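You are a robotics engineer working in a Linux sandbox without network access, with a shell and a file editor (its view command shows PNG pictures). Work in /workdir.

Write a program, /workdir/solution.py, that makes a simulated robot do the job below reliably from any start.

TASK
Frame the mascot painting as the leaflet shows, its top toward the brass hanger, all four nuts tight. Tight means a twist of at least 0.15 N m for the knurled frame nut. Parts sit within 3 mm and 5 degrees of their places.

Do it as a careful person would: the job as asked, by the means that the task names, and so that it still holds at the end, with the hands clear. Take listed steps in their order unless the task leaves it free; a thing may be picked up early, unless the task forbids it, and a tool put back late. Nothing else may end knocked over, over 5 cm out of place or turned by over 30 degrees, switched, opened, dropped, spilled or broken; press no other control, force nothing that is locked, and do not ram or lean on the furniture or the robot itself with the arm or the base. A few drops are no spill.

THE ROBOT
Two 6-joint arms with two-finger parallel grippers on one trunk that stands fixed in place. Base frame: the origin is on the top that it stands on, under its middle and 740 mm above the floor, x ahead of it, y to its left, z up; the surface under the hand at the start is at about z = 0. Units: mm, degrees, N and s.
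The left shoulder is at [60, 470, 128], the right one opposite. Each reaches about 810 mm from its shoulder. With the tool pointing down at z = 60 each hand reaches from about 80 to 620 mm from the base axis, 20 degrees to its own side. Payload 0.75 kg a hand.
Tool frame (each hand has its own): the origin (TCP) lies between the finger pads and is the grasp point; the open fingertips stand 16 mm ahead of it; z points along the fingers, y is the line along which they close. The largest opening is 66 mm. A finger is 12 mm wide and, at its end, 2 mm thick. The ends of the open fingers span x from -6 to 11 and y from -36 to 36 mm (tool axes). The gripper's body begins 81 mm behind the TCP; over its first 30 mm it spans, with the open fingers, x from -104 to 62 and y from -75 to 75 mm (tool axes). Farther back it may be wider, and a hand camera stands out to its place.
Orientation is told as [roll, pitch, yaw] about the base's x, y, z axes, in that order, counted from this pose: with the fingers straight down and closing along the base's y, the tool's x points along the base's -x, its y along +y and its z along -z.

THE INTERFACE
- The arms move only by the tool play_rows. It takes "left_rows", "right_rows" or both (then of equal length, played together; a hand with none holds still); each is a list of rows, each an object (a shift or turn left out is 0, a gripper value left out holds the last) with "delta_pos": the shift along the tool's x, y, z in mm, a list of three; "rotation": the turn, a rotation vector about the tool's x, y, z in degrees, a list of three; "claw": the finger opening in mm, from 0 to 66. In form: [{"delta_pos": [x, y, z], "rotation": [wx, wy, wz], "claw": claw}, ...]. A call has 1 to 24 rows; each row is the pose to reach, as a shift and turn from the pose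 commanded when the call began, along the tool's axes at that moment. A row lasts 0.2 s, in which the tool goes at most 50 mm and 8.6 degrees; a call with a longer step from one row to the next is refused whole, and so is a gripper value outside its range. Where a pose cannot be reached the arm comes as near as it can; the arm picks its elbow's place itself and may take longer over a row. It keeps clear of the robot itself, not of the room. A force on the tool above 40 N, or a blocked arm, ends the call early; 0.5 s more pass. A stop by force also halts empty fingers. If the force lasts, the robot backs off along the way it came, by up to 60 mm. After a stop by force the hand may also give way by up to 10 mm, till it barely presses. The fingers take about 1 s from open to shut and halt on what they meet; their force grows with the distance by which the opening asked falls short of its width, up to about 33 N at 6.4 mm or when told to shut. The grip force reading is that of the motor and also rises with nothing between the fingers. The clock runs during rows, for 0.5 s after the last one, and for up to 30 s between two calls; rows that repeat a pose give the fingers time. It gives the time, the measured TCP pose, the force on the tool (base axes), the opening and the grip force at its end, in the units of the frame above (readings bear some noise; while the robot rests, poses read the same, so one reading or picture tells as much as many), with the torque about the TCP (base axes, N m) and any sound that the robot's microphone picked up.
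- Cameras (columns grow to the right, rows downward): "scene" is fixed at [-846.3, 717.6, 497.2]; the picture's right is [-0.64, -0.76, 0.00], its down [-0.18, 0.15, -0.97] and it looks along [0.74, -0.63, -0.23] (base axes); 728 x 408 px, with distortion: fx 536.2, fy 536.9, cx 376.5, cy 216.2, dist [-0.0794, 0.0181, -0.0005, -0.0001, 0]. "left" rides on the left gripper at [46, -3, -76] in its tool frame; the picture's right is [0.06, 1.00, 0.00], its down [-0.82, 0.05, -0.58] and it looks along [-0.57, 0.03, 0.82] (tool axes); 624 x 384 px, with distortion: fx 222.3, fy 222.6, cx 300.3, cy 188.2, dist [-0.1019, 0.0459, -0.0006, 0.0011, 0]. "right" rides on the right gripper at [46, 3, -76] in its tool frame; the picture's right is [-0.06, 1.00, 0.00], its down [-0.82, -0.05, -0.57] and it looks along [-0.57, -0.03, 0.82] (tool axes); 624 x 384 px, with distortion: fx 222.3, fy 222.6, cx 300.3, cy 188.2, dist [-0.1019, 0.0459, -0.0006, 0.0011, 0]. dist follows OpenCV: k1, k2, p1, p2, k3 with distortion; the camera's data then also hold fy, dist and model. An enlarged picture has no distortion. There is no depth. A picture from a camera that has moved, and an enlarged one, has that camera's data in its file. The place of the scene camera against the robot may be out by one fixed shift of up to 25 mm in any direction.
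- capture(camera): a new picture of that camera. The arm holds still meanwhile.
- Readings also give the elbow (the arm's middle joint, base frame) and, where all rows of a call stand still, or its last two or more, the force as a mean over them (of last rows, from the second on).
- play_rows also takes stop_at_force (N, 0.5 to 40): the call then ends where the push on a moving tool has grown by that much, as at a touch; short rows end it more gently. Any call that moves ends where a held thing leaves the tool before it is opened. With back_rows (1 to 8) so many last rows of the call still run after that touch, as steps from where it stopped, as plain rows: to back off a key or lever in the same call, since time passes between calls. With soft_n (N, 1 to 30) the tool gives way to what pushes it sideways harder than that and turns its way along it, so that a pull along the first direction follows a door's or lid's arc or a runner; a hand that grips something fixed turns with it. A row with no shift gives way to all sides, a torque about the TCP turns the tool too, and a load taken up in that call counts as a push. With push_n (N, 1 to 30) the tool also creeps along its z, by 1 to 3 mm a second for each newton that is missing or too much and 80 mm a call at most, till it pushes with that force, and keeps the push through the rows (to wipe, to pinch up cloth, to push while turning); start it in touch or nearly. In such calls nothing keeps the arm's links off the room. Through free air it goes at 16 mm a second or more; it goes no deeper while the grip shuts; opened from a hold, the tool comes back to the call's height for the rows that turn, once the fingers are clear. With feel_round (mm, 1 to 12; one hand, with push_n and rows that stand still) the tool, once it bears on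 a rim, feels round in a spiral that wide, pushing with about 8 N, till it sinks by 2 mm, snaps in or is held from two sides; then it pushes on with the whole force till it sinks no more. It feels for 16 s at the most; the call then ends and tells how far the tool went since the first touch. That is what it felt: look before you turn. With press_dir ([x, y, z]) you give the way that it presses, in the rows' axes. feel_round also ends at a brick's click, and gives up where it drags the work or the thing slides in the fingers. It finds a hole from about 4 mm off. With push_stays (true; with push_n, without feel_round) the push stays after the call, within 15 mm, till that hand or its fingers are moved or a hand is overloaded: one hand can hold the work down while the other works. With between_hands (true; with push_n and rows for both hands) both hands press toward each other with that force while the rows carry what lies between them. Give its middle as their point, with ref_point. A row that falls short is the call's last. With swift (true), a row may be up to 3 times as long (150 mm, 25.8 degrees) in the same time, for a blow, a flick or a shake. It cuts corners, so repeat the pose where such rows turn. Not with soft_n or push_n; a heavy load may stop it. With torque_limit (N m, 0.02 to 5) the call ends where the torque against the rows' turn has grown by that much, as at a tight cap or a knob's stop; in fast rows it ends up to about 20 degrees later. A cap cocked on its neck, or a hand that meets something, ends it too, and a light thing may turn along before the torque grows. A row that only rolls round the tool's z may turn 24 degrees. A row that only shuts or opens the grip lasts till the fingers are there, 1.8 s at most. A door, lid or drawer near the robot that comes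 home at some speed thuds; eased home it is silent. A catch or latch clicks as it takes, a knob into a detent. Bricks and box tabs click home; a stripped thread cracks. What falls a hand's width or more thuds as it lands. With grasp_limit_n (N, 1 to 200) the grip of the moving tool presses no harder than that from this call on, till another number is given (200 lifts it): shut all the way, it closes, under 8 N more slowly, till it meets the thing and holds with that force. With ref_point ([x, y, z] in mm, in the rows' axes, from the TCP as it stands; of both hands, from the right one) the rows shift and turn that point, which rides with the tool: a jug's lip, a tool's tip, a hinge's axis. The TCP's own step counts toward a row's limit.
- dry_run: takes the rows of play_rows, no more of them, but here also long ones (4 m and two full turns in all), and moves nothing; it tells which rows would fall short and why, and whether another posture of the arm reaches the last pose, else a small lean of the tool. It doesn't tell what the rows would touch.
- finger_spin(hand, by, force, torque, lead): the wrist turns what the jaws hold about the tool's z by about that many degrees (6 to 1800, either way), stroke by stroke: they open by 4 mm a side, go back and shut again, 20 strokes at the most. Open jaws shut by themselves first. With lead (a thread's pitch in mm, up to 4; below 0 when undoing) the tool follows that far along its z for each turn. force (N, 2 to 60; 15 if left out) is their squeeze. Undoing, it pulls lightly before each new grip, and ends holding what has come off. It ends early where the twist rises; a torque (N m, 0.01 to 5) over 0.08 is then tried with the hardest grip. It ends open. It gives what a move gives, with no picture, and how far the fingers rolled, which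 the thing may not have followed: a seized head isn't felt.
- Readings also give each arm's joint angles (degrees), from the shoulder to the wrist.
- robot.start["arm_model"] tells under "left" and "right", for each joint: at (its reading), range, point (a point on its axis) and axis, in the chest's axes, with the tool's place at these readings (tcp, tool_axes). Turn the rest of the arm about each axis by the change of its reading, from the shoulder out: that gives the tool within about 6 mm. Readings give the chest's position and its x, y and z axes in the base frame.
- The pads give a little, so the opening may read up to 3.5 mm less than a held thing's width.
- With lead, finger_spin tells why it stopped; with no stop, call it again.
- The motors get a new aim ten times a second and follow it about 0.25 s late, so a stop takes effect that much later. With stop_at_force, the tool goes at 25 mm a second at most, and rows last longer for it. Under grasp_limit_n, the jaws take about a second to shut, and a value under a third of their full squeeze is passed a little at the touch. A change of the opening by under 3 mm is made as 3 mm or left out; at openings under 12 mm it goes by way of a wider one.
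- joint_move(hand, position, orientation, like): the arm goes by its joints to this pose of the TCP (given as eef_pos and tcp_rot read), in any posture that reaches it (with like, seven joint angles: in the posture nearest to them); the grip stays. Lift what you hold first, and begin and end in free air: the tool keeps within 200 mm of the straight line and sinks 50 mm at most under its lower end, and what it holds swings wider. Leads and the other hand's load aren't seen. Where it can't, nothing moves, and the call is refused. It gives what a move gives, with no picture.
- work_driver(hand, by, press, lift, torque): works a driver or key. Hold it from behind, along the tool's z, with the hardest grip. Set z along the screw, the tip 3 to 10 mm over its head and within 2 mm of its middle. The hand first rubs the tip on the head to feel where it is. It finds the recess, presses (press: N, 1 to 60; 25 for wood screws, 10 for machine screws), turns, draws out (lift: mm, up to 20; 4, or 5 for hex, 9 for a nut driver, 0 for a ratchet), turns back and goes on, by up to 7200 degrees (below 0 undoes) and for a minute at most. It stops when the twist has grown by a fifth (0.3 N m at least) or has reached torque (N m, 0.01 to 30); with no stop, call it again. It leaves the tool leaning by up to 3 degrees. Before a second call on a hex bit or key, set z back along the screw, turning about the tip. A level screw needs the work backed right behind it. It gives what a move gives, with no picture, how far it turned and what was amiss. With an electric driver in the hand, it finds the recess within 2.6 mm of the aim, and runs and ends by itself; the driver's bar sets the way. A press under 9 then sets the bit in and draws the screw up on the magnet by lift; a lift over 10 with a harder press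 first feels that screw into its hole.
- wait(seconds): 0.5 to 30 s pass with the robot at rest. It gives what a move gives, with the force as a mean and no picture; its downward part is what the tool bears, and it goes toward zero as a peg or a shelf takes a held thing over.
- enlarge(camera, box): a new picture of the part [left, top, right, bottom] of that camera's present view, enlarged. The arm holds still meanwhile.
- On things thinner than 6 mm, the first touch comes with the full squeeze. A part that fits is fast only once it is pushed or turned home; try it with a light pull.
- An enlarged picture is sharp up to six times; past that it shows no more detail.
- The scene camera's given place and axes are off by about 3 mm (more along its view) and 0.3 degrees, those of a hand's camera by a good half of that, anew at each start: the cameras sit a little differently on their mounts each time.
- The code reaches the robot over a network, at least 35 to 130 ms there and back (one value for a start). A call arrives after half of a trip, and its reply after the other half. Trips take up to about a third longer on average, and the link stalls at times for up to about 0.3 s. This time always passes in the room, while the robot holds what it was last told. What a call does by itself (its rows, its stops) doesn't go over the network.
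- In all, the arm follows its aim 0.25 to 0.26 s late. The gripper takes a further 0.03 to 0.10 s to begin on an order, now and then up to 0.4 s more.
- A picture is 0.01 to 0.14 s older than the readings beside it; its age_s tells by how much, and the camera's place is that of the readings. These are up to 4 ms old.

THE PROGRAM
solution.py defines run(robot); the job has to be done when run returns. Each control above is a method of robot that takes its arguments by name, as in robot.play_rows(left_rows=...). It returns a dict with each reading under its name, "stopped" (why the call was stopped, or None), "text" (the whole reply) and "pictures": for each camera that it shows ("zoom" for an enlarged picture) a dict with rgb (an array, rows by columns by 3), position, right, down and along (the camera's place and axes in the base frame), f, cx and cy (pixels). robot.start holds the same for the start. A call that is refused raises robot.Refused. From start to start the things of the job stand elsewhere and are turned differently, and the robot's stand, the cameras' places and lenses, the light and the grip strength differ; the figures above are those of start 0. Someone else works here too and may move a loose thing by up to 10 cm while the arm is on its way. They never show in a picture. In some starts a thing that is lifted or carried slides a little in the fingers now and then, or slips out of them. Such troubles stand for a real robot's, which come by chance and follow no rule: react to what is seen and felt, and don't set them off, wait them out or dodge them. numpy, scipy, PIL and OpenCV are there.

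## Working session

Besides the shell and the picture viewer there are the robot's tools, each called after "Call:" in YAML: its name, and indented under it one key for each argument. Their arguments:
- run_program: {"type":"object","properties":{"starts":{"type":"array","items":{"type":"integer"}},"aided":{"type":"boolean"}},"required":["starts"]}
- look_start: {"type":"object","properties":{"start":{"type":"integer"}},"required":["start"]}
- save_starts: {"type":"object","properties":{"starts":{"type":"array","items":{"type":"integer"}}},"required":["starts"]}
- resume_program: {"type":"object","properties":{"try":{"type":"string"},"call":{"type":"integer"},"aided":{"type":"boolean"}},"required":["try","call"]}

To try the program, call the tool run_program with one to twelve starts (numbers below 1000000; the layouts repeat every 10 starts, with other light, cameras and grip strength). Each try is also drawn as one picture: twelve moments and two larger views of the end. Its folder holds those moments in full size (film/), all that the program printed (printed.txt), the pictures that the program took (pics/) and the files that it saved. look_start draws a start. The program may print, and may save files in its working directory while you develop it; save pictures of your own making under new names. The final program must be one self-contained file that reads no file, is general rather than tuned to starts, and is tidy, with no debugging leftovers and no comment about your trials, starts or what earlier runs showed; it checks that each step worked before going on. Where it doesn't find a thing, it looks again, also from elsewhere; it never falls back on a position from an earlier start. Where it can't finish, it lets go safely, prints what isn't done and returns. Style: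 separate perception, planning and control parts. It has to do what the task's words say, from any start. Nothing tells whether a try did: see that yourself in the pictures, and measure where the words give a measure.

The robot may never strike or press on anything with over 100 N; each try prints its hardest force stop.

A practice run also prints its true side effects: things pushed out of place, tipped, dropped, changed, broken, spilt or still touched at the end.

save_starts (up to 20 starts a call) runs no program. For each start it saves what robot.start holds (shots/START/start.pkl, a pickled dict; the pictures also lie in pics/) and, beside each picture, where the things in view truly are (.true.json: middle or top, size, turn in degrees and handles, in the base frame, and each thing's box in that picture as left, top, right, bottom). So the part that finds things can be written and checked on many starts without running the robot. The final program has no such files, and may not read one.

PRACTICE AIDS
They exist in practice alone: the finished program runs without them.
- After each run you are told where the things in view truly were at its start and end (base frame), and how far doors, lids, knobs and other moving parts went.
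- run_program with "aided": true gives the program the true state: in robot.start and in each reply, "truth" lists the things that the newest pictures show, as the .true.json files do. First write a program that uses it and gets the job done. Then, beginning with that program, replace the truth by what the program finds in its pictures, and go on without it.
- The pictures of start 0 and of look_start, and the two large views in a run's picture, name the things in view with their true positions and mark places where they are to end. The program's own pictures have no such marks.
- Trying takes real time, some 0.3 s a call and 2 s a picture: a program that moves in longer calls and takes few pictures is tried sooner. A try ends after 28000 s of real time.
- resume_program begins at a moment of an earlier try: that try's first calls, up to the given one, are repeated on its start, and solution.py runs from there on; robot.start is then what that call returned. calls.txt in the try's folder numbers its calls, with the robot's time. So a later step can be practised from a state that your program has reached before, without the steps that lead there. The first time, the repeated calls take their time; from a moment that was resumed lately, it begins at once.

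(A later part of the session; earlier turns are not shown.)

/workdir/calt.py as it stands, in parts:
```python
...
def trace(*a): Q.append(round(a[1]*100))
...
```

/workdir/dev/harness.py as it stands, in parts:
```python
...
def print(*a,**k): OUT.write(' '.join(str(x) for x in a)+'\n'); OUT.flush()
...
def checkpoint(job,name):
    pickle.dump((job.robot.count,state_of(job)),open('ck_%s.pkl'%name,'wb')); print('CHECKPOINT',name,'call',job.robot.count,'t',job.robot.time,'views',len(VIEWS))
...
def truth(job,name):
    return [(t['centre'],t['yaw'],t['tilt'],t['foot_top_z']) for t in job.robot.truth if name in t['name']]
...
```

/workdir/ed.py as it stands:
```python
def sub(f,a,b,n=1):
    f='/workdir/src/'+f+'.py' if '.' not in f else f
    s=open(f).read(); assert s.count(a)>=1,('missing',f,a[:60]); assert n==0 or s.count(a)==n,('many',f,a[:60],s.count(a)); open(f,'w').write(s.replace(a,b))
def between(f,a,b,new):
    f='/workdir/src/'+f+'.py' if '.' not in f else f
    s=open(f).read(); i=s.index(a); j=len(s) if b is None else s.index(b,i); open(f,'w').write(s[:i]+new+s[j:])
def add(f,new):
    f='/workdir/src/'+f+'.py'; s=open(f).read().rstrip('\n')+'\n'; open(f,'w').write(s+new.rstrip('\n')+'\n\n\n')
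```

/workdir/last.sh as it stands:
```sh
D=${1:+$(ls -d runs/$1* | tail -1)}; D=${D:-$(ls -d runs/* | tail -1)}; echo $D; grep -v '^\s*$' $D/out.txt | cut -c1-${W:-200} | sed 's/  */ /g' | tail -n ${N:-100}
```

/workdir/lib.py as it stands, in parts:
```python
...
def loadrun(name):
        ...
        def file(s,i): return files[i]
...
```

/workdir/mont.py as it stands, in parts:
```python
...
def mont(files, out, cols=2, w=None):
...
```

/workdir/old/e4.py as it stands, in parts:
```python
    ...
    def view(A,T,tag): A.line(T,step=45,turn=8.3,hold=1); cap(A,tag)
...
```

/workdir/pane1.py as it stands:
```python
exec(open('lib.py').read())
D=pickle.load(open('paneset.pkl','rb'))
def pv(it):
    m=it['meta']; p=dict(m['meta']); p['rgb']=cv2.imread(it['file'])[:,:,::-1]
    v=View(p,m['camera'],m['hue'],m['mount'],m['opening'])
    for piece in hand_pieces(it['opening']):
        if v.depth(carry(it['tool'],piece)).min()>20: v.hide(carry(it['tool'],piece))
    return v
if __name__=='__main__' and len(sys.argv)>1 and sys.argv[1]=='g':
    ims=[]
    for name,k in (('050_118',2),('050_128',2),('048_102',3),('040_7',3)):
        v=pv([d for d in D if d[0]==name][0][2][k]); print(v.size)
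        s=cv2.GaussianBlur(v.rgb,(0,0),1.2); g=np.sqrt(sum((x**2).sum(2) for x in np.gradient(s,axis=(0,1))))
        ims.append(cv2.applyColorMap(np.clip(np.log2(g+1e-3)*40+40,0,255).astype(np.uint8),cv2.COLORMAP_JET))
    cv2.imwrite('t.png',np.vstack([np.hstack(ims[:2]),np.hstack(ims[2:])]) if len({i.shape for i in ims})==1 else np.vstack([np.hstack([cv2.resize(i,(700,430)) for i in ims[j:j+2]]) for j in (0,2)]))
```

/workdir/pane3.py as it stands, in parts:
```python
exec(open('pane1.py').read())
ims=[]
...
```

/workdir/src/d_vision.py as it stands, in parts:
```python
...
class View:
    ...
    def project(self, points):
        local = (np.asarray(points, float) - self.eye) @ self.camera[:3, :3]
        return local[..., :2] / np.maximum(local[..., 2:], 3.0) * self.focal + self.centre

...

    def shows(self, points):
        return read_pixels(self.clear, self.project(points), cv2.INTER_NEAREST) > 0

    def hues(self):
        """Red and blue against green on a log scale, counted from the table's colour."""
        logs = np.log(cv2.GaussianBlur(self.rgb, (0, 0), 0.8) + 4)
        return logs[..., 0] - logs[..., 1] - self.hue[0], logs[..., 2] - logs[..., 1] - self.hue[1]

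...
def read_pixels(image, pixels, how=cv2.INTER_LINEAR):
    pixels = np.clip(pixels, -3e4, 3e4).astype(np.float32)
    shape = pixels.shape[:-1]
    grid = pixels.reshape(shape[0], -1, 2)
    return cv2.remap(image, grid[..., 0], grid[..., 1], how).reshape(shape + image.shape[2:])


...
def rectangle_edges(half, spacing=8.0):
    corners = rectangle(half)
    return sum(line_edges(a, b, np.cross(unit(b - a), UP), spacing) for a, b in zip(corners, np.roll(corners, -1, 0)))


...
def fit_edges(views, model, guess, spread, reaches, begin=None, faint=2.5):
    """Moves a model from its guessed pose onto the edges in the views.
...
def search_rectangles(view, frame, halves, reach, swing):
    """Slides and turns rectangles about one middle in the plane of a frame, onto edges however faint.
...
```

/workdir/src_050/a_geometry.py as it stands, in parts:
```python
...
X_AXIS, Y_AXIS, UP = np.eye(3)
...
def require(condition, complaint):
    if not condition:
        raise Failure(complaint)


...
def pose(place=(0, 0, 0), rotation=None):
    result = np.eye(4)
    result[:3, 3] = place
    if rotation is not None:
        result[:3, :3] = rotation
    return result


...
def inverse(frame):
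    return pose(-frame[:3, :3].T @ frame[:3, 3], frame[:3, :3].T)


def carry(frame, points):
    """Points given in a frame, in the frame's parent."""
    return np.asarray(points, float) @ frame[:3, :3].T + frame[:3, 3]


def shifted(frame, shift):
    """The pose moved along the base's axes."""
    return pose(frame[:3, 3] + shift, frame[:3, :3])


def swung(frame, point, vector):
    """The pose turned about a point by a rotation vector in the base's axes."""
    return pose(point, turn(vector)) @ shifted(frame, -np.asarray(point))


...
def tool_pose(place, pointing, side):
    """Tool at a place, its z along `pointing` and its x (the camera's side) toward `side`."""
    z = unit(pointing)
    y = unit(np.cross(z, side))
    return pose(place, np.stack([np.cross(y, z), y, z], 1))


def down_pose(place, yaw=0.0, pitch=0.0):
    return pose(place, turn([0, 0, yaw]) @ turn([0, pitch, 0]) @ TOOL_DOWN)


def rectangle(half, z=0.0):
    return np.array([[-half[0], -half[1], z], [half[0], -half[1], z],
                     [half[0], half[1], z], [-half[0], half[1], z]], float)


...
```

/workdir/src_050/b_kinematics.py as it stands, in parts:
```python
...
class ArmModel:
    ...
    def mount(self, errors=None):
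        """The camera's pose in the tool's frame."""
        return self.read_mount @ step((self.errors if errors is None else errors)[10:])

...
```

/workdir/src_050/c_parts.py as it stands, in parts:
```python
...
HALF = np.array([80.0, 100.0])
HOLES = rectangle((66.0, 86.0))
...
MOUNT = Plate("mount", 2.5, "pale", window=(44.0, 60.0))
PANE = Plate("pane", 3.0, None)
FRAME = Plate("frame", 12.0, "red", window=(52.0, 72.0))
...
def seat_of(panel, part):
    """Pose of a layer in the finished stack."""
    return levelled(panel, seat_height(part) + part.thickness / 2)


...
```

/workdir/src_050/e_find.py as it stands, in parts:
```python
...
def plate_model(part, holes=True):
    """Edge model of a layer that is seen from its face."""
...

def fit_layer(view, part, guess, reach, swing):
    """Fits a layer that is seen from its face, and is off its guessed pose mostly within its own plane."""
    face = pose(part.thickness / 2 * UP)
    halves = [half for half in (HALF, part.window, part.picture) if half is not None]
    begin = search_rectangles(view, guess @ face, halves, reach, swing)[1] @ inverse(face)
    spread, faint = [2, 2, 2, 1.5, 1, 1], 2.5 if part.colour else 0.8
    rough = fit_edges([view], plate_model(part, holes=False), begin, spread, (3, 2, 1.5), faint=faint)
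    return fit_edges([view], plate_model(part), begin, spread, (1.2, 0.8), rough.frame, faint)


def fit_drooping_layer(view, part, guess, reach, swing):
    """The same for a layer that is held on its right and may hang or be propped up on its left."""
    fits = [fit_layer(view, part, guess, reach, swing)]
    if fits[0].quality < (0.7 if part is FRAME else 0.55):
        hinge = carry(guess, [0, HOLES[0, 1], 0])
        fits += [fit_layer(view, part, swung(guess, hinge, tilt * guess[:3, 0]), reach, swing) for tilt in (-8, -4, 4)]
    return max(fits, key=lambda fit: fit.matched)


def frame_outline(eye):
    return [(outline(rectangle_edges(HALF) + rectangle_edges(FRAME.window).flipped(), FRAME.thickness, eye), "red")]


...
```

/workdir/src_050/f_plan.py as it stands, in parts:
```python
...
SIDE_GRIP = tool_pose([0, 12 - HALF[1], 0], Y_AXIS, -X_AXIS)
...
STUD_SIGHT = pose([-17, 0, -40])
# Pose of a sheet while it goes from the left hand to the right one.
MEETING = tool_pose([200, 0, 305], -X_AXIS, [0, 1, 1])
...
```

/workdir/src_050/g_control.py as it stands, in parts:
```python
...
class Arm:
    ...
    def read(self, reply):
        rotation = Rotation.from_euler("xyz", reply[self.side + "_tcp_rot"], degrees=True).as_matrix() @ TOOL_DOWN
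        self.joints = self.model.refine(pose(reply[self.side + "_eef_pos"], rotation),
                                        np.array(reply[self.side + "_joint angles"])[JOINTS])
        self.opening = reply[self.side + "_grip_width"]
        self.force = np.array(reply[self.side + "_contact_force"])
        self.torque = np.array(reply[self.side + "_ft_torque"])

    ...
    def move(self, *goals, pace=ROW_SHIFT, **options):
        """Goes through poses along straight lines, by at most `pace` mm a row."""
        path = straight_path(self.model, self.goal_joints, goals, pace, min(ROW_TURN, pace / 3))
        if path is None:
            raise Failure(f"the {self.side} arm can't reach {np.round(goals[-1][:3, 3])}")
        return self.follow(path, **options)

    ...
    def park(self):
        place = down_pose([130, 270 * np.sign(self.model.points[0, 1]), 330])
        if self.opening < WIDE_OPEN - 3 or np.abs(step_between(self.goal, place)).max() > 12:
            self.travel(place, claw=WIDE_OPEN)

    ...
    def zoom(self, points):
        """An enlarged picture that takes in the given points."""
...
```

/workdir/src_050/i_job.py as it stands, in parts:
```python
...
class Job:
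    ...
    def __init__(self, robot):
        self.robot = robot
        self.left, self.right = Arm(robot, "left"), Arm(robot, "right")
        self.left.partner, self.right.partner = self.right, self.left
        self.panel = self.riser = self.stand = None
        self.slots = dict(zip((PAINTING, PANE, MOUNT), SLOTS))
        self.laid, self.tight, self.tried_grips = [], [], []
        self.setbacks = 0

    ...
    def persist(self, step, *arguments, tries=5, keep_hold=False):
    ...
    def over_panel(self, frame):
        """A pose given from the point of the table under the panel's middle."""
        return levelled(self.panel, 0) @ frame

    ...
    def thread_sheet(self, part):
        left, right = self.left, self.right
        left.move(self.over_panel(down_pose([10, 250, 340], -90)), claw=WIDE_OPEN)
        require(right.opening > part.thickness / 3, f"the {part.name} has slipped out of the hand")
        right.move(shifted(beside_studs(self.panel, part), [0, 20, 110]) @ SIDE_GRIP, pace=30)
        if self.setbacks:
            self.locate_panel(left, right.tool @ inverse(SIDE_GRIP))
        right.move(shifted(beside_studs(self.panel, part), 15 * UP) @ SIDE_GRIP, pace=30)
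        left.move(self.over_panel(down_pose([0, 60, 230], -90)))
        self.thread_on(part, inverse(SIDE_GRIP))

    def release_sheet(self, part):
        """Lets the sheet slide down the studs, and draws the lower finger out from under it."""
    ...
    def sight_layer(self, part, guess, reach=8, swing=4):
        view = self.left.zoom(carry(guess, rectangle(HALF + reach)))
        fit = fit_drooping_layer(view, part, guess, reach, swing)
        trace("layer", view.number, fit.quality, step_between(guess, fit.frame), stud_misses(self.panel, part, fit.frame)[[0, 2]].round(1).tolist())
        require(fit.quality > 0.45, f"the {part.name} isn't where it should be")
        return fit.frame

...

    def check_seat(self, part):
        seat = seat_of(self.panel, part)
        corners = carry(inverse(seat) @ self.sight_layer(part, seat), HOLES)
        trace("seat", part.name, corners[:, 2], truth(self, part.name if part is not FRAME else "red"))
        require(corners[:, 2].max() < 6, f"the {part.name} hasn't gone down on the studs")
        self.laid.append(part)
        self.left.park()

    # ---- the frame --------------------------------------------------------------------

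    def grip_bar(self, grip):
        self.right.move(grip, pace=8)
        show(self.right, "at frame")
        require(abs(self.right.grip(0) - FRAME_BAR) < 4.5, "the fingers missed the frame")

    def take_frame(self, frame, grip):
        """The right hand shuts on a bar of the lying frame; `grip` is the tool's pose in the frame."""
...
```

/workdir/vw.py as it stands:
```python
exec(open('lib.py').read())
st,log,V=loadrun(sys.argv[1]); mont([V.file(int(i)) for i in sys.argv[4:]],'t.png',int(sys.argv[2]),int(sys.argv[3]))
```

View /workdir/t.png

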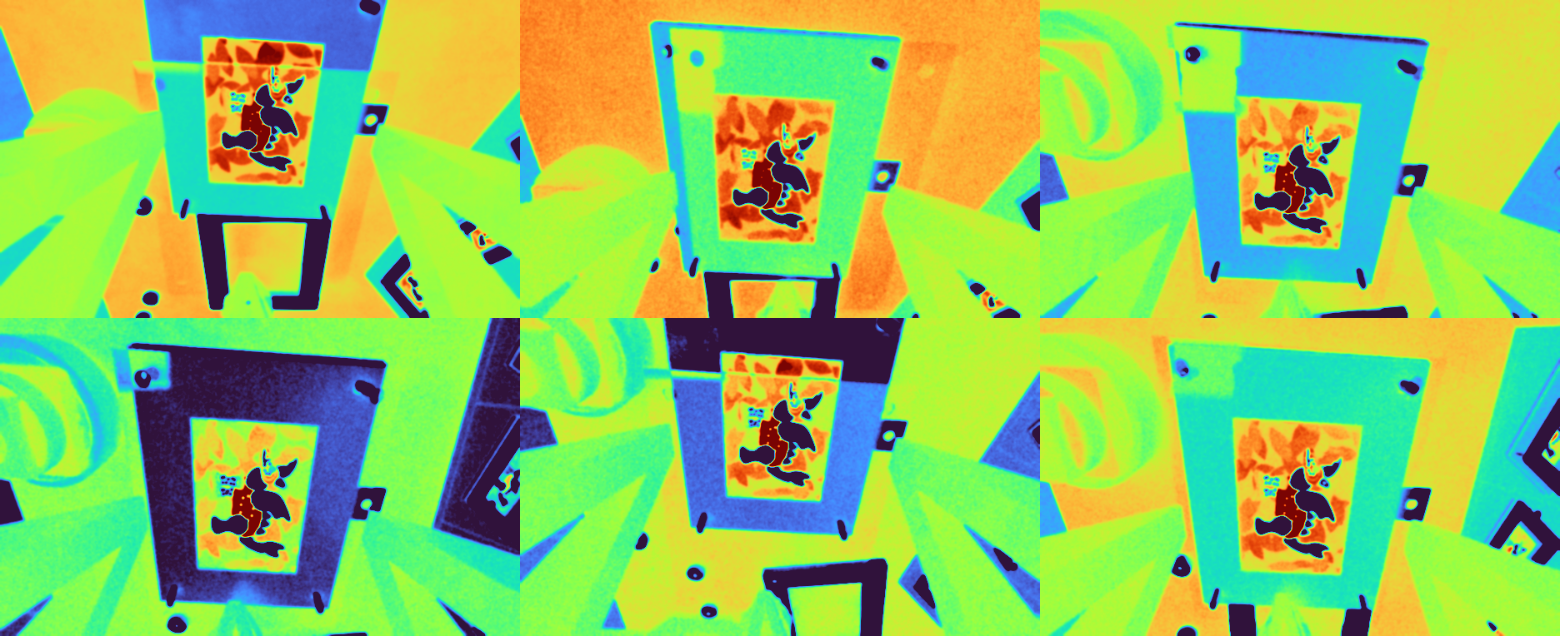

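```bash
cd /workdir && cat > pane2.py <<'E'
exec(open('pane1.py').read())
from multiprocessing import Pool
BOLD,DIL,FAINT=float(sys.argv[1]),int(sys.argv[2]),float(sys.argv[3])
cv2.setNumThreads(1)
def hide_bold(self):
    slopes = np.gradient(cv2.GaussianBlur(self.rgb, (0, 0), 1.2), axis=(0, 1))
    bold = np.linalg.norm(np.concatenate(slopes, 2), axis=2) > BOLD
    self.clear[cv2.dilate(bold.astype(np.uint8), np.ones((DIL, DIL), np.uint8)) > 0] = 0
def fit_held(view,part,guess,reach,swing):
    hinge=carry(guess,[0,HOLES[0,1],0]); S=[]
    for tilt,lift in product((0,-2,2,-4,-6),(0,-3,3)):
        s,b=search_rectangles(view,shifted(swung(guess,hinge,tilt*guess[:3,0]),lift*UP),[HALF],reach,swing)
        S.append((s-0.005*abs(tilt)-0.005*abs(lift),b))
    s,begin=max(S,key=lambda a:a[0])
    spread=[2,2,2,1.5,1,1]
    rough = fit_edges([view], plate_model(part, holes=False), begin, spread, (2, 1.5), faint=FAINT)
    return fit_edges([view], plate_model(part), begin, spread, (1.2, 0.8), rough.frame, FAINT),s,begin
def one(e):
    name,panel,items=e; held=inverse(SIDE_GRIP); o=[]; E=[]
    for k,it in enumerate(items[1:-1]):
        v=pv(it); hide_bold(v); g=it['tool']@held
        f,s,b=fit_held(v,PANE,g,*((25,16) if k==0 else (8,4)))
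        held=inverse(it['tool'])@f.frame
        t=np.array(it['truth']['centre'])-np.array(it['tpanel']['centre'])*[1,1,0]+[14,0,0]
        err=f.frame[:3,3]-panel[:3,3]*[1,1,0]-t; E.append(err)
        o.append('%.2f/%.2f(%.0f %.0f %.0f)'%(s,f.quality,*err))
    return name+' '+' '.join(o[:6]),np.array(E)
if __name__=='__main__':
  with Pool(2) as p: R=p.map(one,D)
  print('\n'.join(r[0] for i,r in enumerate(R) if np.abs(r[1]+[0,0,1]).max()>3 or i<2).replace('-0 ','0 ').replace('-0)','0)').replace('0.','.'))
  E=np.vstack([r[1] for r in R]); print(np.median(E,0),np.percentile(np.abs(E-np.median(E,0)),[50,90,100],axis=0).T)
E
time OMP_NUM_THREADS=1 python3 pane2.py 13 5 0.8
```

```text
040_0 .52/.65(0 -1 0) .59/.58(0 1 0) .58/.68(0 1 1) .59/.67(1 2 0) .53/.47(-1 5 6)
040_1 .56/.73(1 -1 0) .58/.65(0 2 1) .57/.59(0 2 1) .51/.50(2 4 4)
040_2 .52/.65(-2 0 -1) .54/.56(2 4 -6) .56/.57(1 3 -3) .60/.76(2 1 -4)
040_3 .59/.76(-1 -1 2) .61/.82(0 -3 0) .63/.76(0 -3 0) .59/.78(0 -2 0) .61/.69(-1 -4 0)
040_4 .59/.75(-1 0 -1) .54/.48(0 3 0) .56/.63(0 4 0) .54/.67(0 5 0)
040_5 .58/.65(0 0 -1) .57/.63(0 -3 -1) .56/.56(-1 3 -1) .55/.59(-1 4 0)
040_6 .58/.72(-1 1 0) .55/.51(-1 4 4) .61/.57(-3 4 7) .53/.63(-2 4 5) .57/.58(-3 2 7)
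040_7 .55/.84(-1 2 0) .51/.62(-1 -6 -3) .52/.76(-1 1 -3) .49/.59(5 0 -14) .47/.68(4 2 -14) .48/.49(9 2 -9)
040_8 .62/.63(0 0 -1) .59/.57(-1 3 1) .60/.63(0 1 0) .62/.58(-1 3 0) .58/.59(0 4 0) .57/.56(0 5 1)
040_9 .54/.60(1 0 -1) .54/.51(1 -4 0) .55/.41(1 4 -1) .57/.69(2 4 0)
048_100 .53/.67(1 -1 0) .56/.62(0 2 2) .58/.61(1 1 1) .62/.65(1 0 1) .55/.59(0 5 1) .55/.58(0 2 1)
048_101 .57/.69(0 1 0) .54/.62(0 4 -1) .51/.60(0 4 1) .55/.54(0 3 1)
048_102 .53/.67(0 -1 -1) .52/.56(-1 5 1) .53/.72(0 0 -1) .52/.56(2 -1 -8) .52/.65(2 2 -4) .57/.66(-3 -4 5)
048_103 .57/.68(-1 2 2) .53/.53(-1 2 0) .60/.60(-1 4 1) .59/.60(-1 4 3)
048_105 .58/.71(-1 -2 0) .58/.58(-1 -3 -1) .58/.63(0 -4 -1) .54/.89(0 0 2)
048_106 .56/.72(0 0 0) .55/.63(0 -2 -1) .53/.58(0 4 2) .52/.49(2 -1 -4)
048_107 .52/.82(1 -1 -1) .52/.50(0 6 -1) .49/.65(1 -2 -1) .52/.78(0 0 -2) .55/.67(0 -3 -1)
048_108 .59/.68(0 -1 -1) .57/.78(0 0 1) .52/.56(1 3 1) .58/.56(1 4 1) .57/.54(1 5 2) .58/.57(1 4 2)
048_109 .49/.61(0 -15 0) .53/.57(-1 -6 -3) .50/.61(-1 -7 -2) .50/.50(-1 -2 2)
048_110 .51/.77(-1 -1 -2) .55/.59(-1 2 1) .58/.48(0 3 0) .56/.63(-1 4 2)
048_111 .56/.78(1 0 0) .55/.60(-1 4 1) .55/.59(-1 2 1) .58/.67(0 3 0)
050_104 .57/.78(-1 1 -2) .57/.57(0 3 0) .52/.54(-1 4 -1) .60/.56(-2 4 3)
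050_112 .50/.68(0 0 -1) .52/.62(-1 -2 3) .54/.61(-2 -3 1) .59/.58(-1 -3 3)
050_115 .59/.62(-1 1 -2) .62/.52(0 2 1) .62/.70(1 1 -1) .62/.56(2 3 -2) .55/.60(2 0 -4)
050_116 .56/.76(-1 0 -1) .55/.58(1 4 -1) .55/.67(1 4 1) .52/.61(1 5 1)
050_117 .53/.77(1 2 0) .50/.55(-1 4 3) .56/.64(0 4 -1) .56/.58(2 -1 -5)
050_118 .59/.79(0 0 -2) .61/.51(-2 4 1) .65/.70(0 2 -1) .60/.49(1 2 0)
050_119 .51/.58(1 10 -2) .53/.56(0 5 1) .55/.56(0 5 2) .55/.60(-1 5 4)
050_120 .49/.81(-1 -1 -2) .55/.57(0 4 1) .54/.62(0 3 1) .49/.62(1 5 1)
050_121 .59/.67(0 1 0) .58/.54(0 4 -2) .52/.53(0 3 0) .55/.58(1 -1 -5)
050_128 .63/.79(0 0 -1) .56/.68(0 1 0) .57/.65(1 2 -1) .59/.53(1 7 1) .57/.71(1 1 1) .63/.61(1 5 2)
[ 0.1   1.41 -0.23] [[ 0.74  2.24  9.05]
 [ 2.06  4.06 16.66]
 [ 1.18  6.14 13.93]]
real	1m47.174s
user	3m23.373s
sys	0m2.044s
```

```bash
cd /workdir && grep -n "def tool_pose" -A8 src/a_geometry.py && grep -n "def down_pose" -A6 src/a_geometry.py && python3 - <<'E'
exec(open('ed.py').read())
sub('src/d_vision.py','''    def shows(self, points):''','''    def hide_bold_edges(self):
        """Leaves out edges that are too strong to be those of a clear thing."""
        slopes = np.gradient(cv2.GaussianBlur(self.rgb, (0, 0), 1.2), axis=(0, 1))
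        bold = np.linalg.norm(np.concatenate(slopes, 2), axis=2) > 20
        self.clear[cv2.dilate(bold.astype(np.uint8), np.ones((5, 5), np.uint8)) > 0] = 0

    def shows(self, points):''')
sub('f_plan','''# Pose of a sheet while it goes''','''# From where the left camera watches a layer go onto the studs, counted from the table under the panel.
# The pane is watched from farther left, so that its edge shows against the mount.
WATCH, PANE_WATCH = down_pose([0, 60, 230], -90), tool_pose([0, 110, 245], [0, -1, -2], Y_AXIS)
# Pose of a sheet while it goes''')
sub('i_job','left.move(self.over_panel(down_pose([0, 60, 230], -90)))','left.move(self.over_panel(PANE_WATCH if part is PANE else WATCH))')
between('e_find','def fit_layer(','def frame_outline','''def fit_layer(view, part, guess, reach, swing):
    """Fits a layer that is seen from its face and held on its right. It may have slid in its own plane,
    and may hang or be propped up on its left."""
    if part is PANE:
        view.hide_bold_edges()
    face, hinge = pose(part.thickness / 2 * UP), carry(guess, [0, HOLES[0, 1], 0])
    halves = [half for half in (HALF, part.window, part.picture) if half is not None]
    begins = []
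    for tilt in (0, -2, 2, -4, 4, -6, -8):
        score, found = search_rectangles(view, swung(guess, hinge, tilt * guess[:3, 0]) @ face, halves, reach, swing)
        begins.append((score - abs(tilt) / 200, found @ inverse(face)))
    begin = max(begins, key=lambda option: option[0])[1]
    spread, faint = [2, 2, 2, 1.5, 1, 1], 2.5 if part.colour else 0.8
    rough = fit_edges([view], plate_model(part, holes=False), begin, spread, (3, 2, 1.5), faint=faint)
    return fit_edges([view], plate_model(part), begin, spread, (1.2, 0.8), rough.frame, faint)


''')
sub('i_job','fit_drooping_layer','fit_layer')
E
cat > dev/x11.py <<'E'
def experiment(job):
    part=PANE
    checkpoint(job,'mount')
    job.persist(job.fetch_sheet, part)
    job.persist(job.thread_sheet, part, tries=4, keep_hold=True)
    try: job.release_sheet(part)
    finally: checkpoint(job,'pane')
E
python3 build.py x11 runs/050_start128/ck_mount.pkl
```

```text
103:def tool_pose(place, pointing, side):
104-    """Tool at a place, its z along `pointing` and its x (the camera's side) toward `side`."""
105-    z = unit(pointing)
106-    y = unit(np.cross(z, side))
107-    return pose(place, np.stack([np.cross(y, z), y, z], 1))
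108-
109-
110-def down_pose(place, yaw=0.0, pitch=0.0):
111-    return pose(place, turn([0, 0, yaw]) @ turn([0, pitch, 0]) @ TOOL_DOWN)
110:def down_pose(place, yaw=0.0, pitch=0.0):
111-    return pose(place, turn([0, 0, yaw]) @ turn([0, pitch, 0]) @ TOOL_DOWN)
112-
113-
114-def rectangle(half, z=0.0):
115-    return np.array([[-half[0], -half[1], z], [half[0], -half[1], z],
116-                     [half[0], half[1], z], [-half[0], half[1], z]], float)
resume at call 191
2225 lines
```

Call:
resume_program:
  try: "050_start128"
  call: 191
  aided: true

```text
start 128: the program ran to its end; ended at 383 s after 48 calls; force stops 0; side effects: none; picture: runs/051_start128/film.png
truly, at the start (base frame, mm): mascot painting middle [129.0, 222.0, 86.0], turned 5.0 degrees; cream window mount middle [121.0, 318.0, 86.0], turned 5.0 degrees; clear acrylic pane middle [125.0, 270.0, 86.0], turned 5.0 degrees; red picture frame middle [205.0, -176.0, 6.0], turned -87.0 degrees; knurled frame nut middle [76.0, -33.0, 7.0], turned -95.0 degrees; knurled frame nut middle [28.0, -83.0, 7.0], turned -82.0 degrees; knurled frame nut middle [13.0, -257.0, 7.0], turned -64.0 degrees; knurled frame nut middle [-7.0, -307.0, 7.0], turned -80.0 degrees; slotted sheet stand middle [125.0, 268.0, 13.0], turned -85.0 degrees
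truly, at the end (base frame, mm): mascot painting middle [161.0, 51.0, 54.0], turned -89.0 degrees; cream window mount middle [161.0, 50.0, 56.0], turned -89.0 degrees; clear acrylic pane middle [161.0, 50.0, 59.0], turned -89.0 degrees; red picture frame middle [176.0, -168.0, 6.0], turned -87.0 degrees; knurled frame nut middle [76.0, -33.0, 7.0], turned -95.0 degrees; knurled frame nut middle [28.0, -83.0, 7.0], turned -82.0 degrees; knurled frame nut middle [13.0, -257.0, 7.0], turned -64.0 degrees; knurled frame nut middle [-7.0, -307.0, 7.0], turned -80.0 degrees; slotted sheet stand middle [125.0, 272.0, 13.0], turned -86.0 degrees; frame back panel middle [175.0, 52.0, 61.0], turned -89.0 degrees
```

```bash
cd /workdir && N=14 sh last.sh; d=$(ls -d runs/* | tail -1); python3 vw.py ${d#runs/} 3 520 $(grep -a ^layer $d/out.txt | cut -d' ' -f2 | head -6)
```

```text
runs/051_start128
taken r t332 p [200.9 -63.1 365.1] dp [ 0.9 -0.9 -2.1] dq [-0.11 0.11 0.05 -0.2 0.34 0.42] F [-1.2 -0.6 -0.5] M [-0.12 -0.09 0.05] w 2.3
meeting [([201.0, 3.0, 306.0], -90.0, 90, [179.0, 434.0]), ([176.0, 52.0, 61.0], -89.0, 0, [40.0, 81.0])]
layer 3 0.62 [ 5.35 -1.31 -2.91 -1.57 -0.21 -0.04] [[6.0, -47.4, 34.5], [6.9, -48.7, 21.6]]
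stack 4 0.58 [-1.45 0.05 -0.2 0.44 -0.36 -0.61] studs 0.78 [0.27 0. 0.16]
layer 6 0.65 [-0.1 -1.19 0.62 0.4 0.49 -0.11] [[-0.4, -0.9, 12.8], [-0.6, -0.7, 14.9]]
layer 7 0.6 [ 0.31 0.12 -0.58 -0.15 0.15 0.14] [[0.8, 0.4, 6.2], [0.6, 0.5, 3.6]]
layer 8 0.69 [-1.04 0.65 2.18 1.67 -0.5 0.39] [[0.5, -0.0, -3.2], [-0.4, 0.7, -3.9]]
low r t363 p [157.6 -36.3 82.5] dp [0.7 0.1 1. ] dq [ 0.03 -0.08 0. 0.28 0.11 0.19] F [0.2 0.3 0.3] M [0.16 0.08 0. ] w 2.3
layer 9 0.7 [-0.63 0.24 -0.11 0.09 -0.04 0.24] [[0.5, -1.6, -3.2], [0.3, -1.7, -10.3]]
low r t368 p [157.4 -37.7 81.9] dp [ 0.5 -1.3 0.4] dq [ 0.02 -0.19 0.32 0.38 0.08 0.09] F [ 0.4 -2. -0.4] M [-0.25 0.02 0.09] w 2.3
layer 10 0.59 [ 4.81 -1.48 -0.32 0.15 -0.05 0.46] [[5.5, -2.0, -26.5], [4.1, -0.9, -25.4]]
seat pane [-0.6 -0.49 -0.04 -0.15] [([161.0, 50.0, 59.0], -89.0, 0, [58.0, 61.0]), ([175.0, 52.0, 61.0], -89.0, 0, [40.0, 81.0])]
CHECKPOINT pane call 239 t 382.9 views 11
END t 382.9 calls 239 views 11 cpu 5
```

View /workdir/t.png

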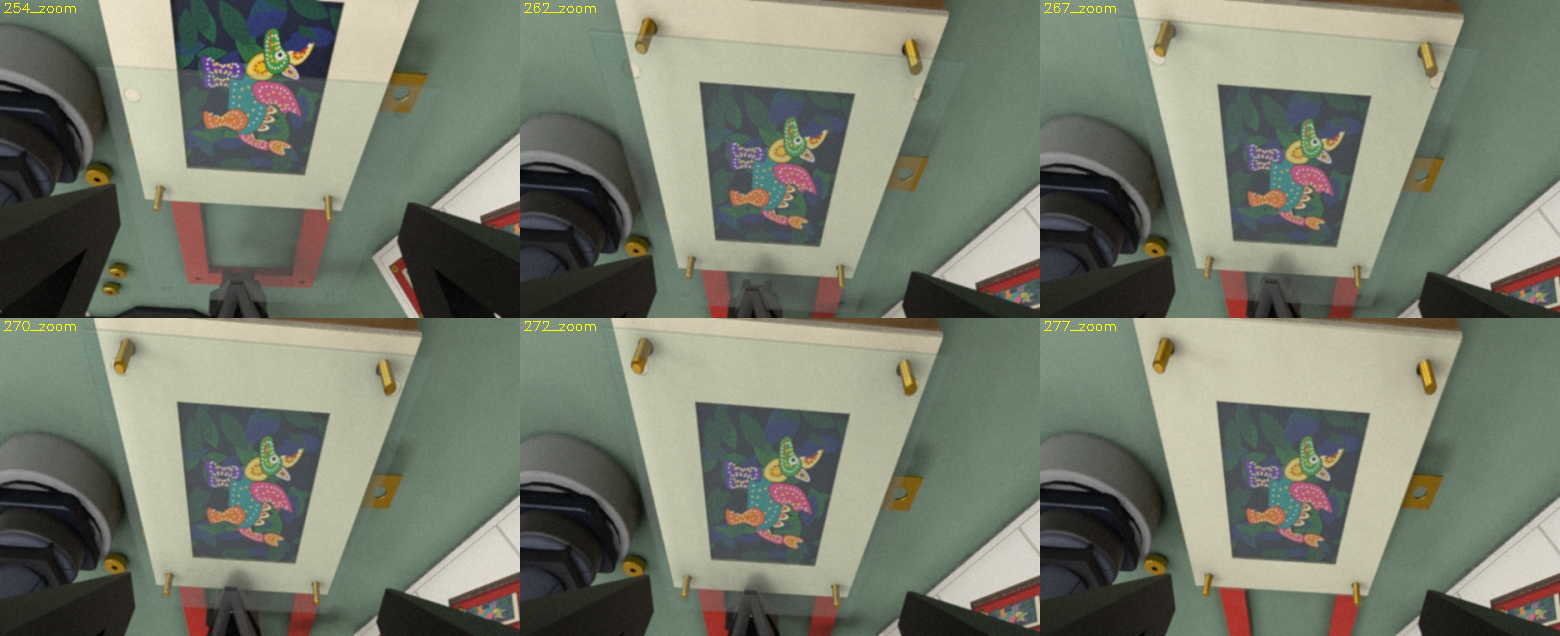

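```bash
cd /workdir && python3 - <<'E'
exec(open('ed.py').read())
sub('f_plan','tool_pose([0, 110, 245], [0, -1, -2], Y_AXIS)','tool_pose([0, 120, 245], [0, -1, -3], Y_AXIS)')
sub('e_find','''def frame_outline(eye):''','''def border_hues(view, sheet):
    """How red a pale sheet looks along each of its edges. The pane tints it green."""
    rim = rectangle_edges(HALF - 4.5)
    red = read_pixels(view.hues()[0], view.project(carry(sheet, rim.middle)))
    return np.array([np.median(red[rim.out @ side > 0.5]) for side in (X_AXIS, Y_AXIS, -X_AXIS, -Y_AXIS)])


def frame_outline(eye):''')
between('i_job','    def check_seat','    # ---- the frame','''    def check_seat(self, part):
        """An opaque layer must be seen low on the studs; the pane must be seen to tint the whole mount."""
        opaque = MOUNT if part is PANE else part
        seat = seat_of(self.panel, opaque)
        found = self.sight_layer(opaque, seat)
        seated = carry(inverse(seat) @ found, HOLES)[:, 2].max() < 6
        if opaque is MOUNT:
            before, self.mount_hues = self.mount_hues, border_hues(self.left.zoom(carry(found, rectangle(HALF))), found)
            trace("hues", before, self.mount_hues)
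            seated = seated and (part is MOUNT or (before - self.mount_hues).min() > 0.03)
        trace("seat", part.name, carry(inverse(seat) @ found, HOLES)[:, 2], truth(self, part.name if part is not FRAME else "red"))
        require(seated, f"the {part.name} hasn't gone down on the studs")
        self.laid.append(part)
        self.left.park()

''')
sub('i_job','self.panel = self.riser = self.stand = None','self.panel = self.riser = self.stand = self.mount_hues = None')
E
grep -a -A12 "held thing" runs/050_start117/out.txt | grep -a "^nut" | head -5 | cut -c1-120; grep -a "^nut\|^pick\|^in hand" runs/050_start128/out.txt | grep -a -A3 "^pick" | head -30 | cut -c1-80 | tr -s ' ' | tr '\n' ';'
```

```text
nut 161 0.88 60 [  84.8 -229.4    6.5] [0.8  2.59 0.02]
nut 162 0.98 60 [  84.  -229.4    8. ] [-0.83  0.04  1.51]
nut 163 0.95 60 [  83.9 -229.7    7.8] [-0.11 -0.35  1.27]
pick right [ 30.55 -83.71 6.5 ] 120.0 20.0 0.0;nut 164 0.98 60 [ 31.5 -83.6 8. ] [0.91 0.14 1.54];nut 165 1.0 60 [ 31.2 -83.7 8.4] [-0.25 -0.11 1.9 ];pick right [146.21 40.64 67. ] 180.0 0.0 0.0;nut 166 0.9 60 [145.2 43. 68.2] [-0.98 2.37 1.23];nut 167 0.82 60 [145. 43. 68.2] [-0.23 -0.05 1.24];in hand 171 1.0 [ 2.42 0.73 13.42] [ 0.02 -0. -1. ];--;pick right [ -3.29 -308.91 6.5 ] 140.0 0.0 0.0;nut 194 0.93 60 [ -3.1 -307.9 7.6] [0.18 1.03 1.06];nut 195 0.85 60 [ -3.2 -307.9 7.8] [-0.11 0. 1.26];pick left [151.57 46.16 67. ] 180.0 0.0 0.0;nut 196 0.87 60 [152.1 49.2 68. ] [0.54 2.99 1.01];nut 197 0.87 60 [152.3 49.1 67.9] [ 0.2 -0.03 0.92];in hand 201 0.92 [ 1.77 -0.32 11.21] [ 0.02 0. -1. ];--;pick right [ 15.8 -257.91 6.5 ] 180.0 0.0 0.0;nut 220 0.92 60 [ 15.2 -257.2 7.9] [-0.63 0.69 1.43];nut 221 0.85 60 [ 15. -257.1 7.9] [-0.18 0.11 1.43];in hand 225 0.91 [ 2.53 0.73 11.86] [ 0.01 0.01 -1.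 ];--;pick right [ 77.97 -33.75 6.5 ] -170.0 0.0 0.31;nut 259 0.97 60 [ 77. -34.5 7.5] [-0.94 -0.71 0.99];nut 260 0.85 60 [ 77.1 -34.7 7.6] [ 0.03 -0.19 1.05];pick left [143.07 39.68 67. ] 180.0 0.0 0.0;nut 281 0.83 60 [146.4 43.5 67.8] [3.3 3.82 0.84];nut 282 0.88 60 [146.5 43.3 68. ] [ 0.13 -0.23 1.04];in hand 286 0.83 [ 2.16 -0.36 12.86] [ 0.01 -0. -1. ];
```

```bash
cd /workdir && grep -c "border_hues" src/e_find.py src/i_job.py; awk '/^RETRY.*held thing/{f=1} f&&/^nut/{print}' runs/050_start117/out.txt | head -3 | cut -c1-90; cat > /tmp/m.py <<'E'
exec(open('lib.py').read())
a=loadrun('050_start128')[2]; b=loadrun('050_start117')[2]
L=open(b.dir+'/out.txt').read().split('held thing')[-1].split('\n'); n=int([l for l in L if l.startswith('nut')][0].split()[1])
mont([a.file(164),a.file(165),a.file(171),a.file(163),b.file(n),a.file(172)],'t.png',3,500)
E
python3 /tmp/m.py
```

```text
src/e_find.py:1
src/i_job.py:1
nut 161 0.88 60 [  84.8 -229.4    6.5] [0.8  2.59 0.02]
nut 162 0.98 60 [  84.  -229.4    8. ] [-0.83  0.04  1.51]
nut 163 0.95 60 [  83.9 -229.7    7.8] [-0.11 -0.35  1.27]
```

View /workdir/t.png

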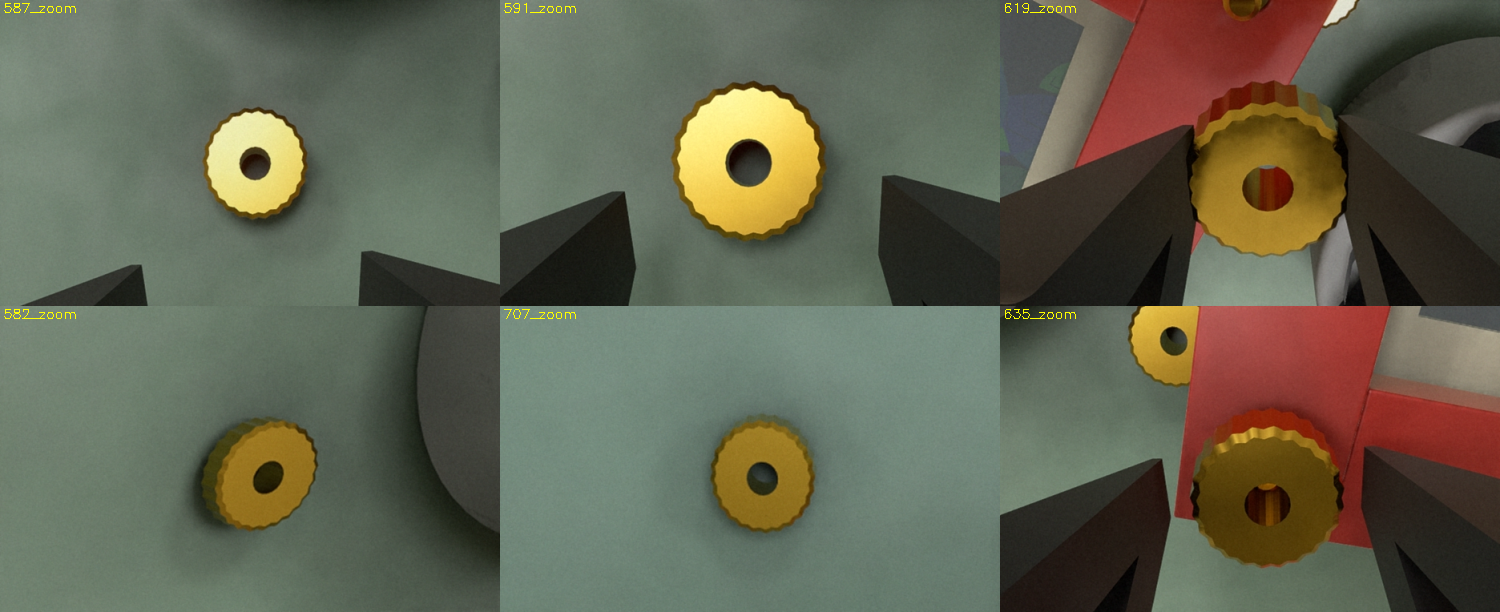

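```bash
cd /workdir && grep -a "^nut" runs/050_start117/out.txt | tail -9 | cut -c1-60 | tr -s ' ' | tr '\n' ';'; python3 vw.py 050_start117 3 500 $(grep -a "^nut" runs/050_start117/out.txt | cut -d' ' -f2 | uniq | tail -3)
```

```text
nut 222 0.23 60 [348.2 -3.2 6.5] [ 8.24 -11.23 -0. ];nut 222 0.27 60 [348.3 -2.7 6.3] [ 8.26 -10.71 -0.2 ];nut 222 0.23 60 [348.2 -3.4 6.7] [ 8.18 -11.4 0.2 ];nut 228 0.42 60 [ -23.4 -300.8 6.5] [ 0.63 1.18 -0.01];nut 228 0.4 60 [ -23.4 -300.8 6.3] [ 0.63 1.16 -0.2 ];nut 228 0.42 60 [ -23.4 -300.8 6.7] [0.62 1.2 0.19];nut 234 0.38 60 [ -22.5 -301.1 6.5] [ 1.55 -1.07 -0. ];nut 234 0.37 60 [ -22.4 -301.1 6.3] [ 1.55 -1.12 -0.2 ];nut 234 0.38 60 [ -22.5 -301. 6.7] [ 1.54 -1.01 0.2 ];
```

View /workdir/t.png

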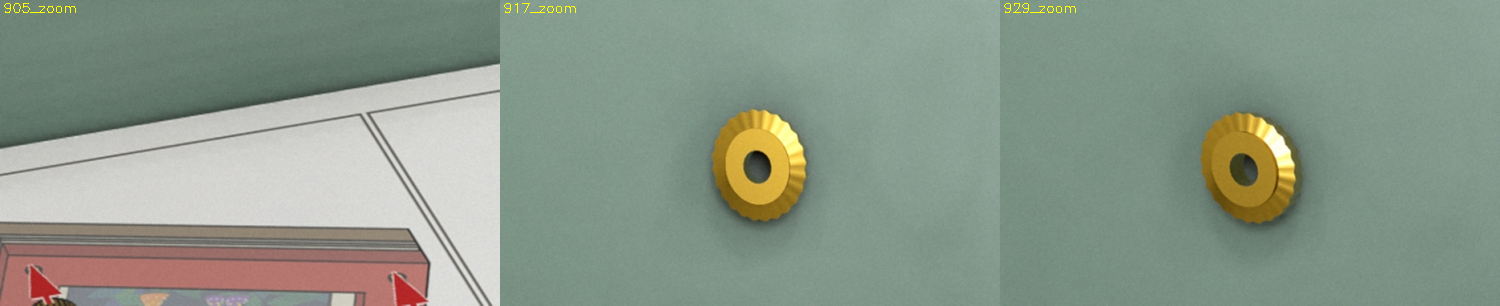

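```bash
cd /workdir && sed -n 1,102p src/a_geometry.py | grep -v '^$' | cut -c1-150; sed -n 117,130p src/a_geometry.py | grep -v '^$'
```

```text
"""Frames the mascot painting: painting, mount, pane and frame go over the four studs of the back
panel in the leaflet's order, and the four knurled nuts are screwed down on them.
Units are mm, degrees, N and s. A pose is a 4 x 4 matrix in the base frame.
"""
from contextlib import suppress
from copy import deepcopy
from functools import cache
from itertools import chain, islice, product
import cv2
import numpy as np
from scipy.ndimage import gaussian_filter1d
from scipy.optimize import least_squares
from scipy.spatial.transform import Rotation
# ======================================================================================
# Geometry
# ======================================================================================
X_AXIS, Y_AXIS, UP = np.eye(3)
TOOL_DOWN = np.diag([-1.0, 1.0, -1.0])
class Failure(Exception):
    """A step of the job can't be done."""
def require(condition, complaint):
    if not condition:
        raise Failure(complaint)
def unit(v):
    v = np.asarray(v, float)
    return v / np.maximum(np.linalg.norm(v, axis=-1, keepdims=True), 1e-12)
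def turn(vector):
    """Rotation matrix of a rotation vector."""
    return cv2.Rodrigues(np.radians(np.asarray(vector, float)))[0]
def turn_of(matrix):
    """Rotation vector of a rotation matrix or a pose."""
    return Rotation.from_matrix(matrix[:3, :3]).as_rotvec(degrees=True)
def pose(place=(0, 0, 0), rotation=None):
    result = np.eye(4)
    result[:3, 3] = place
    if rotation is not None:
        result[:3, :3] = rotation
    return result
def flat_pose(place, yaw):
    return pose(place, turn([0, 0, yaw]))
def yaw_of(frame):
    return np.degrees(np.arctan2(frame[1, 0], frame[0, 0]))
def levelled(frame, height):
    return flat_pose(np.r_[frame[:2, 3], height], yaw_of(frame))
def angle_between(a, b):
    return np.degrees(np.arccos(np.clip(unit(a) @ unit(b), -1, 1)))
def inverse(frame):
    return pose(-frame[:3, :3].T @ frame[:3, 3], frame[:3, :3].T)
def carry(frame, points):
    """Points given in a frame, in the frame's parent."""
    return np.asarray(points, float) @ frame[:3, :3].T + frame[:3, 3]
def shifted(frame, shift):
    """The pose moved along the base's axes."""
    return pose(frame[:3, 3] + shift, frame[:3, :3])
def swung(frame, point, vector):
    """The pose turned about a point by a rotation vector in the base's axes."""
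    return pose(point, turn(vector)) @ shifted(frame, -np.asarray(point))
def step(six):
    """Pose made of a shift and a rotation vector."""
    return pose(six[:3], turn(six[3:]))
def step_between(first, second):
    """Shift and rotation vector from one pose to another, in the axes of the first."""
    change = inverse(first) @ second
    return np.r_[change[:3, 3], turn_of(change)]
def box(half, low, high):
    return np.vstack([rectangle(half, low), rectangle(half, high)])
def lattice(xs, ys, zs):
    return np.stack(np.meshgrid(xs, ys, zs), -1).reshape(-1, 3).astype(float)
def around(point, radius):
    return point + radius * np.vstack([np.eye(3), -np.eye(3)])
```

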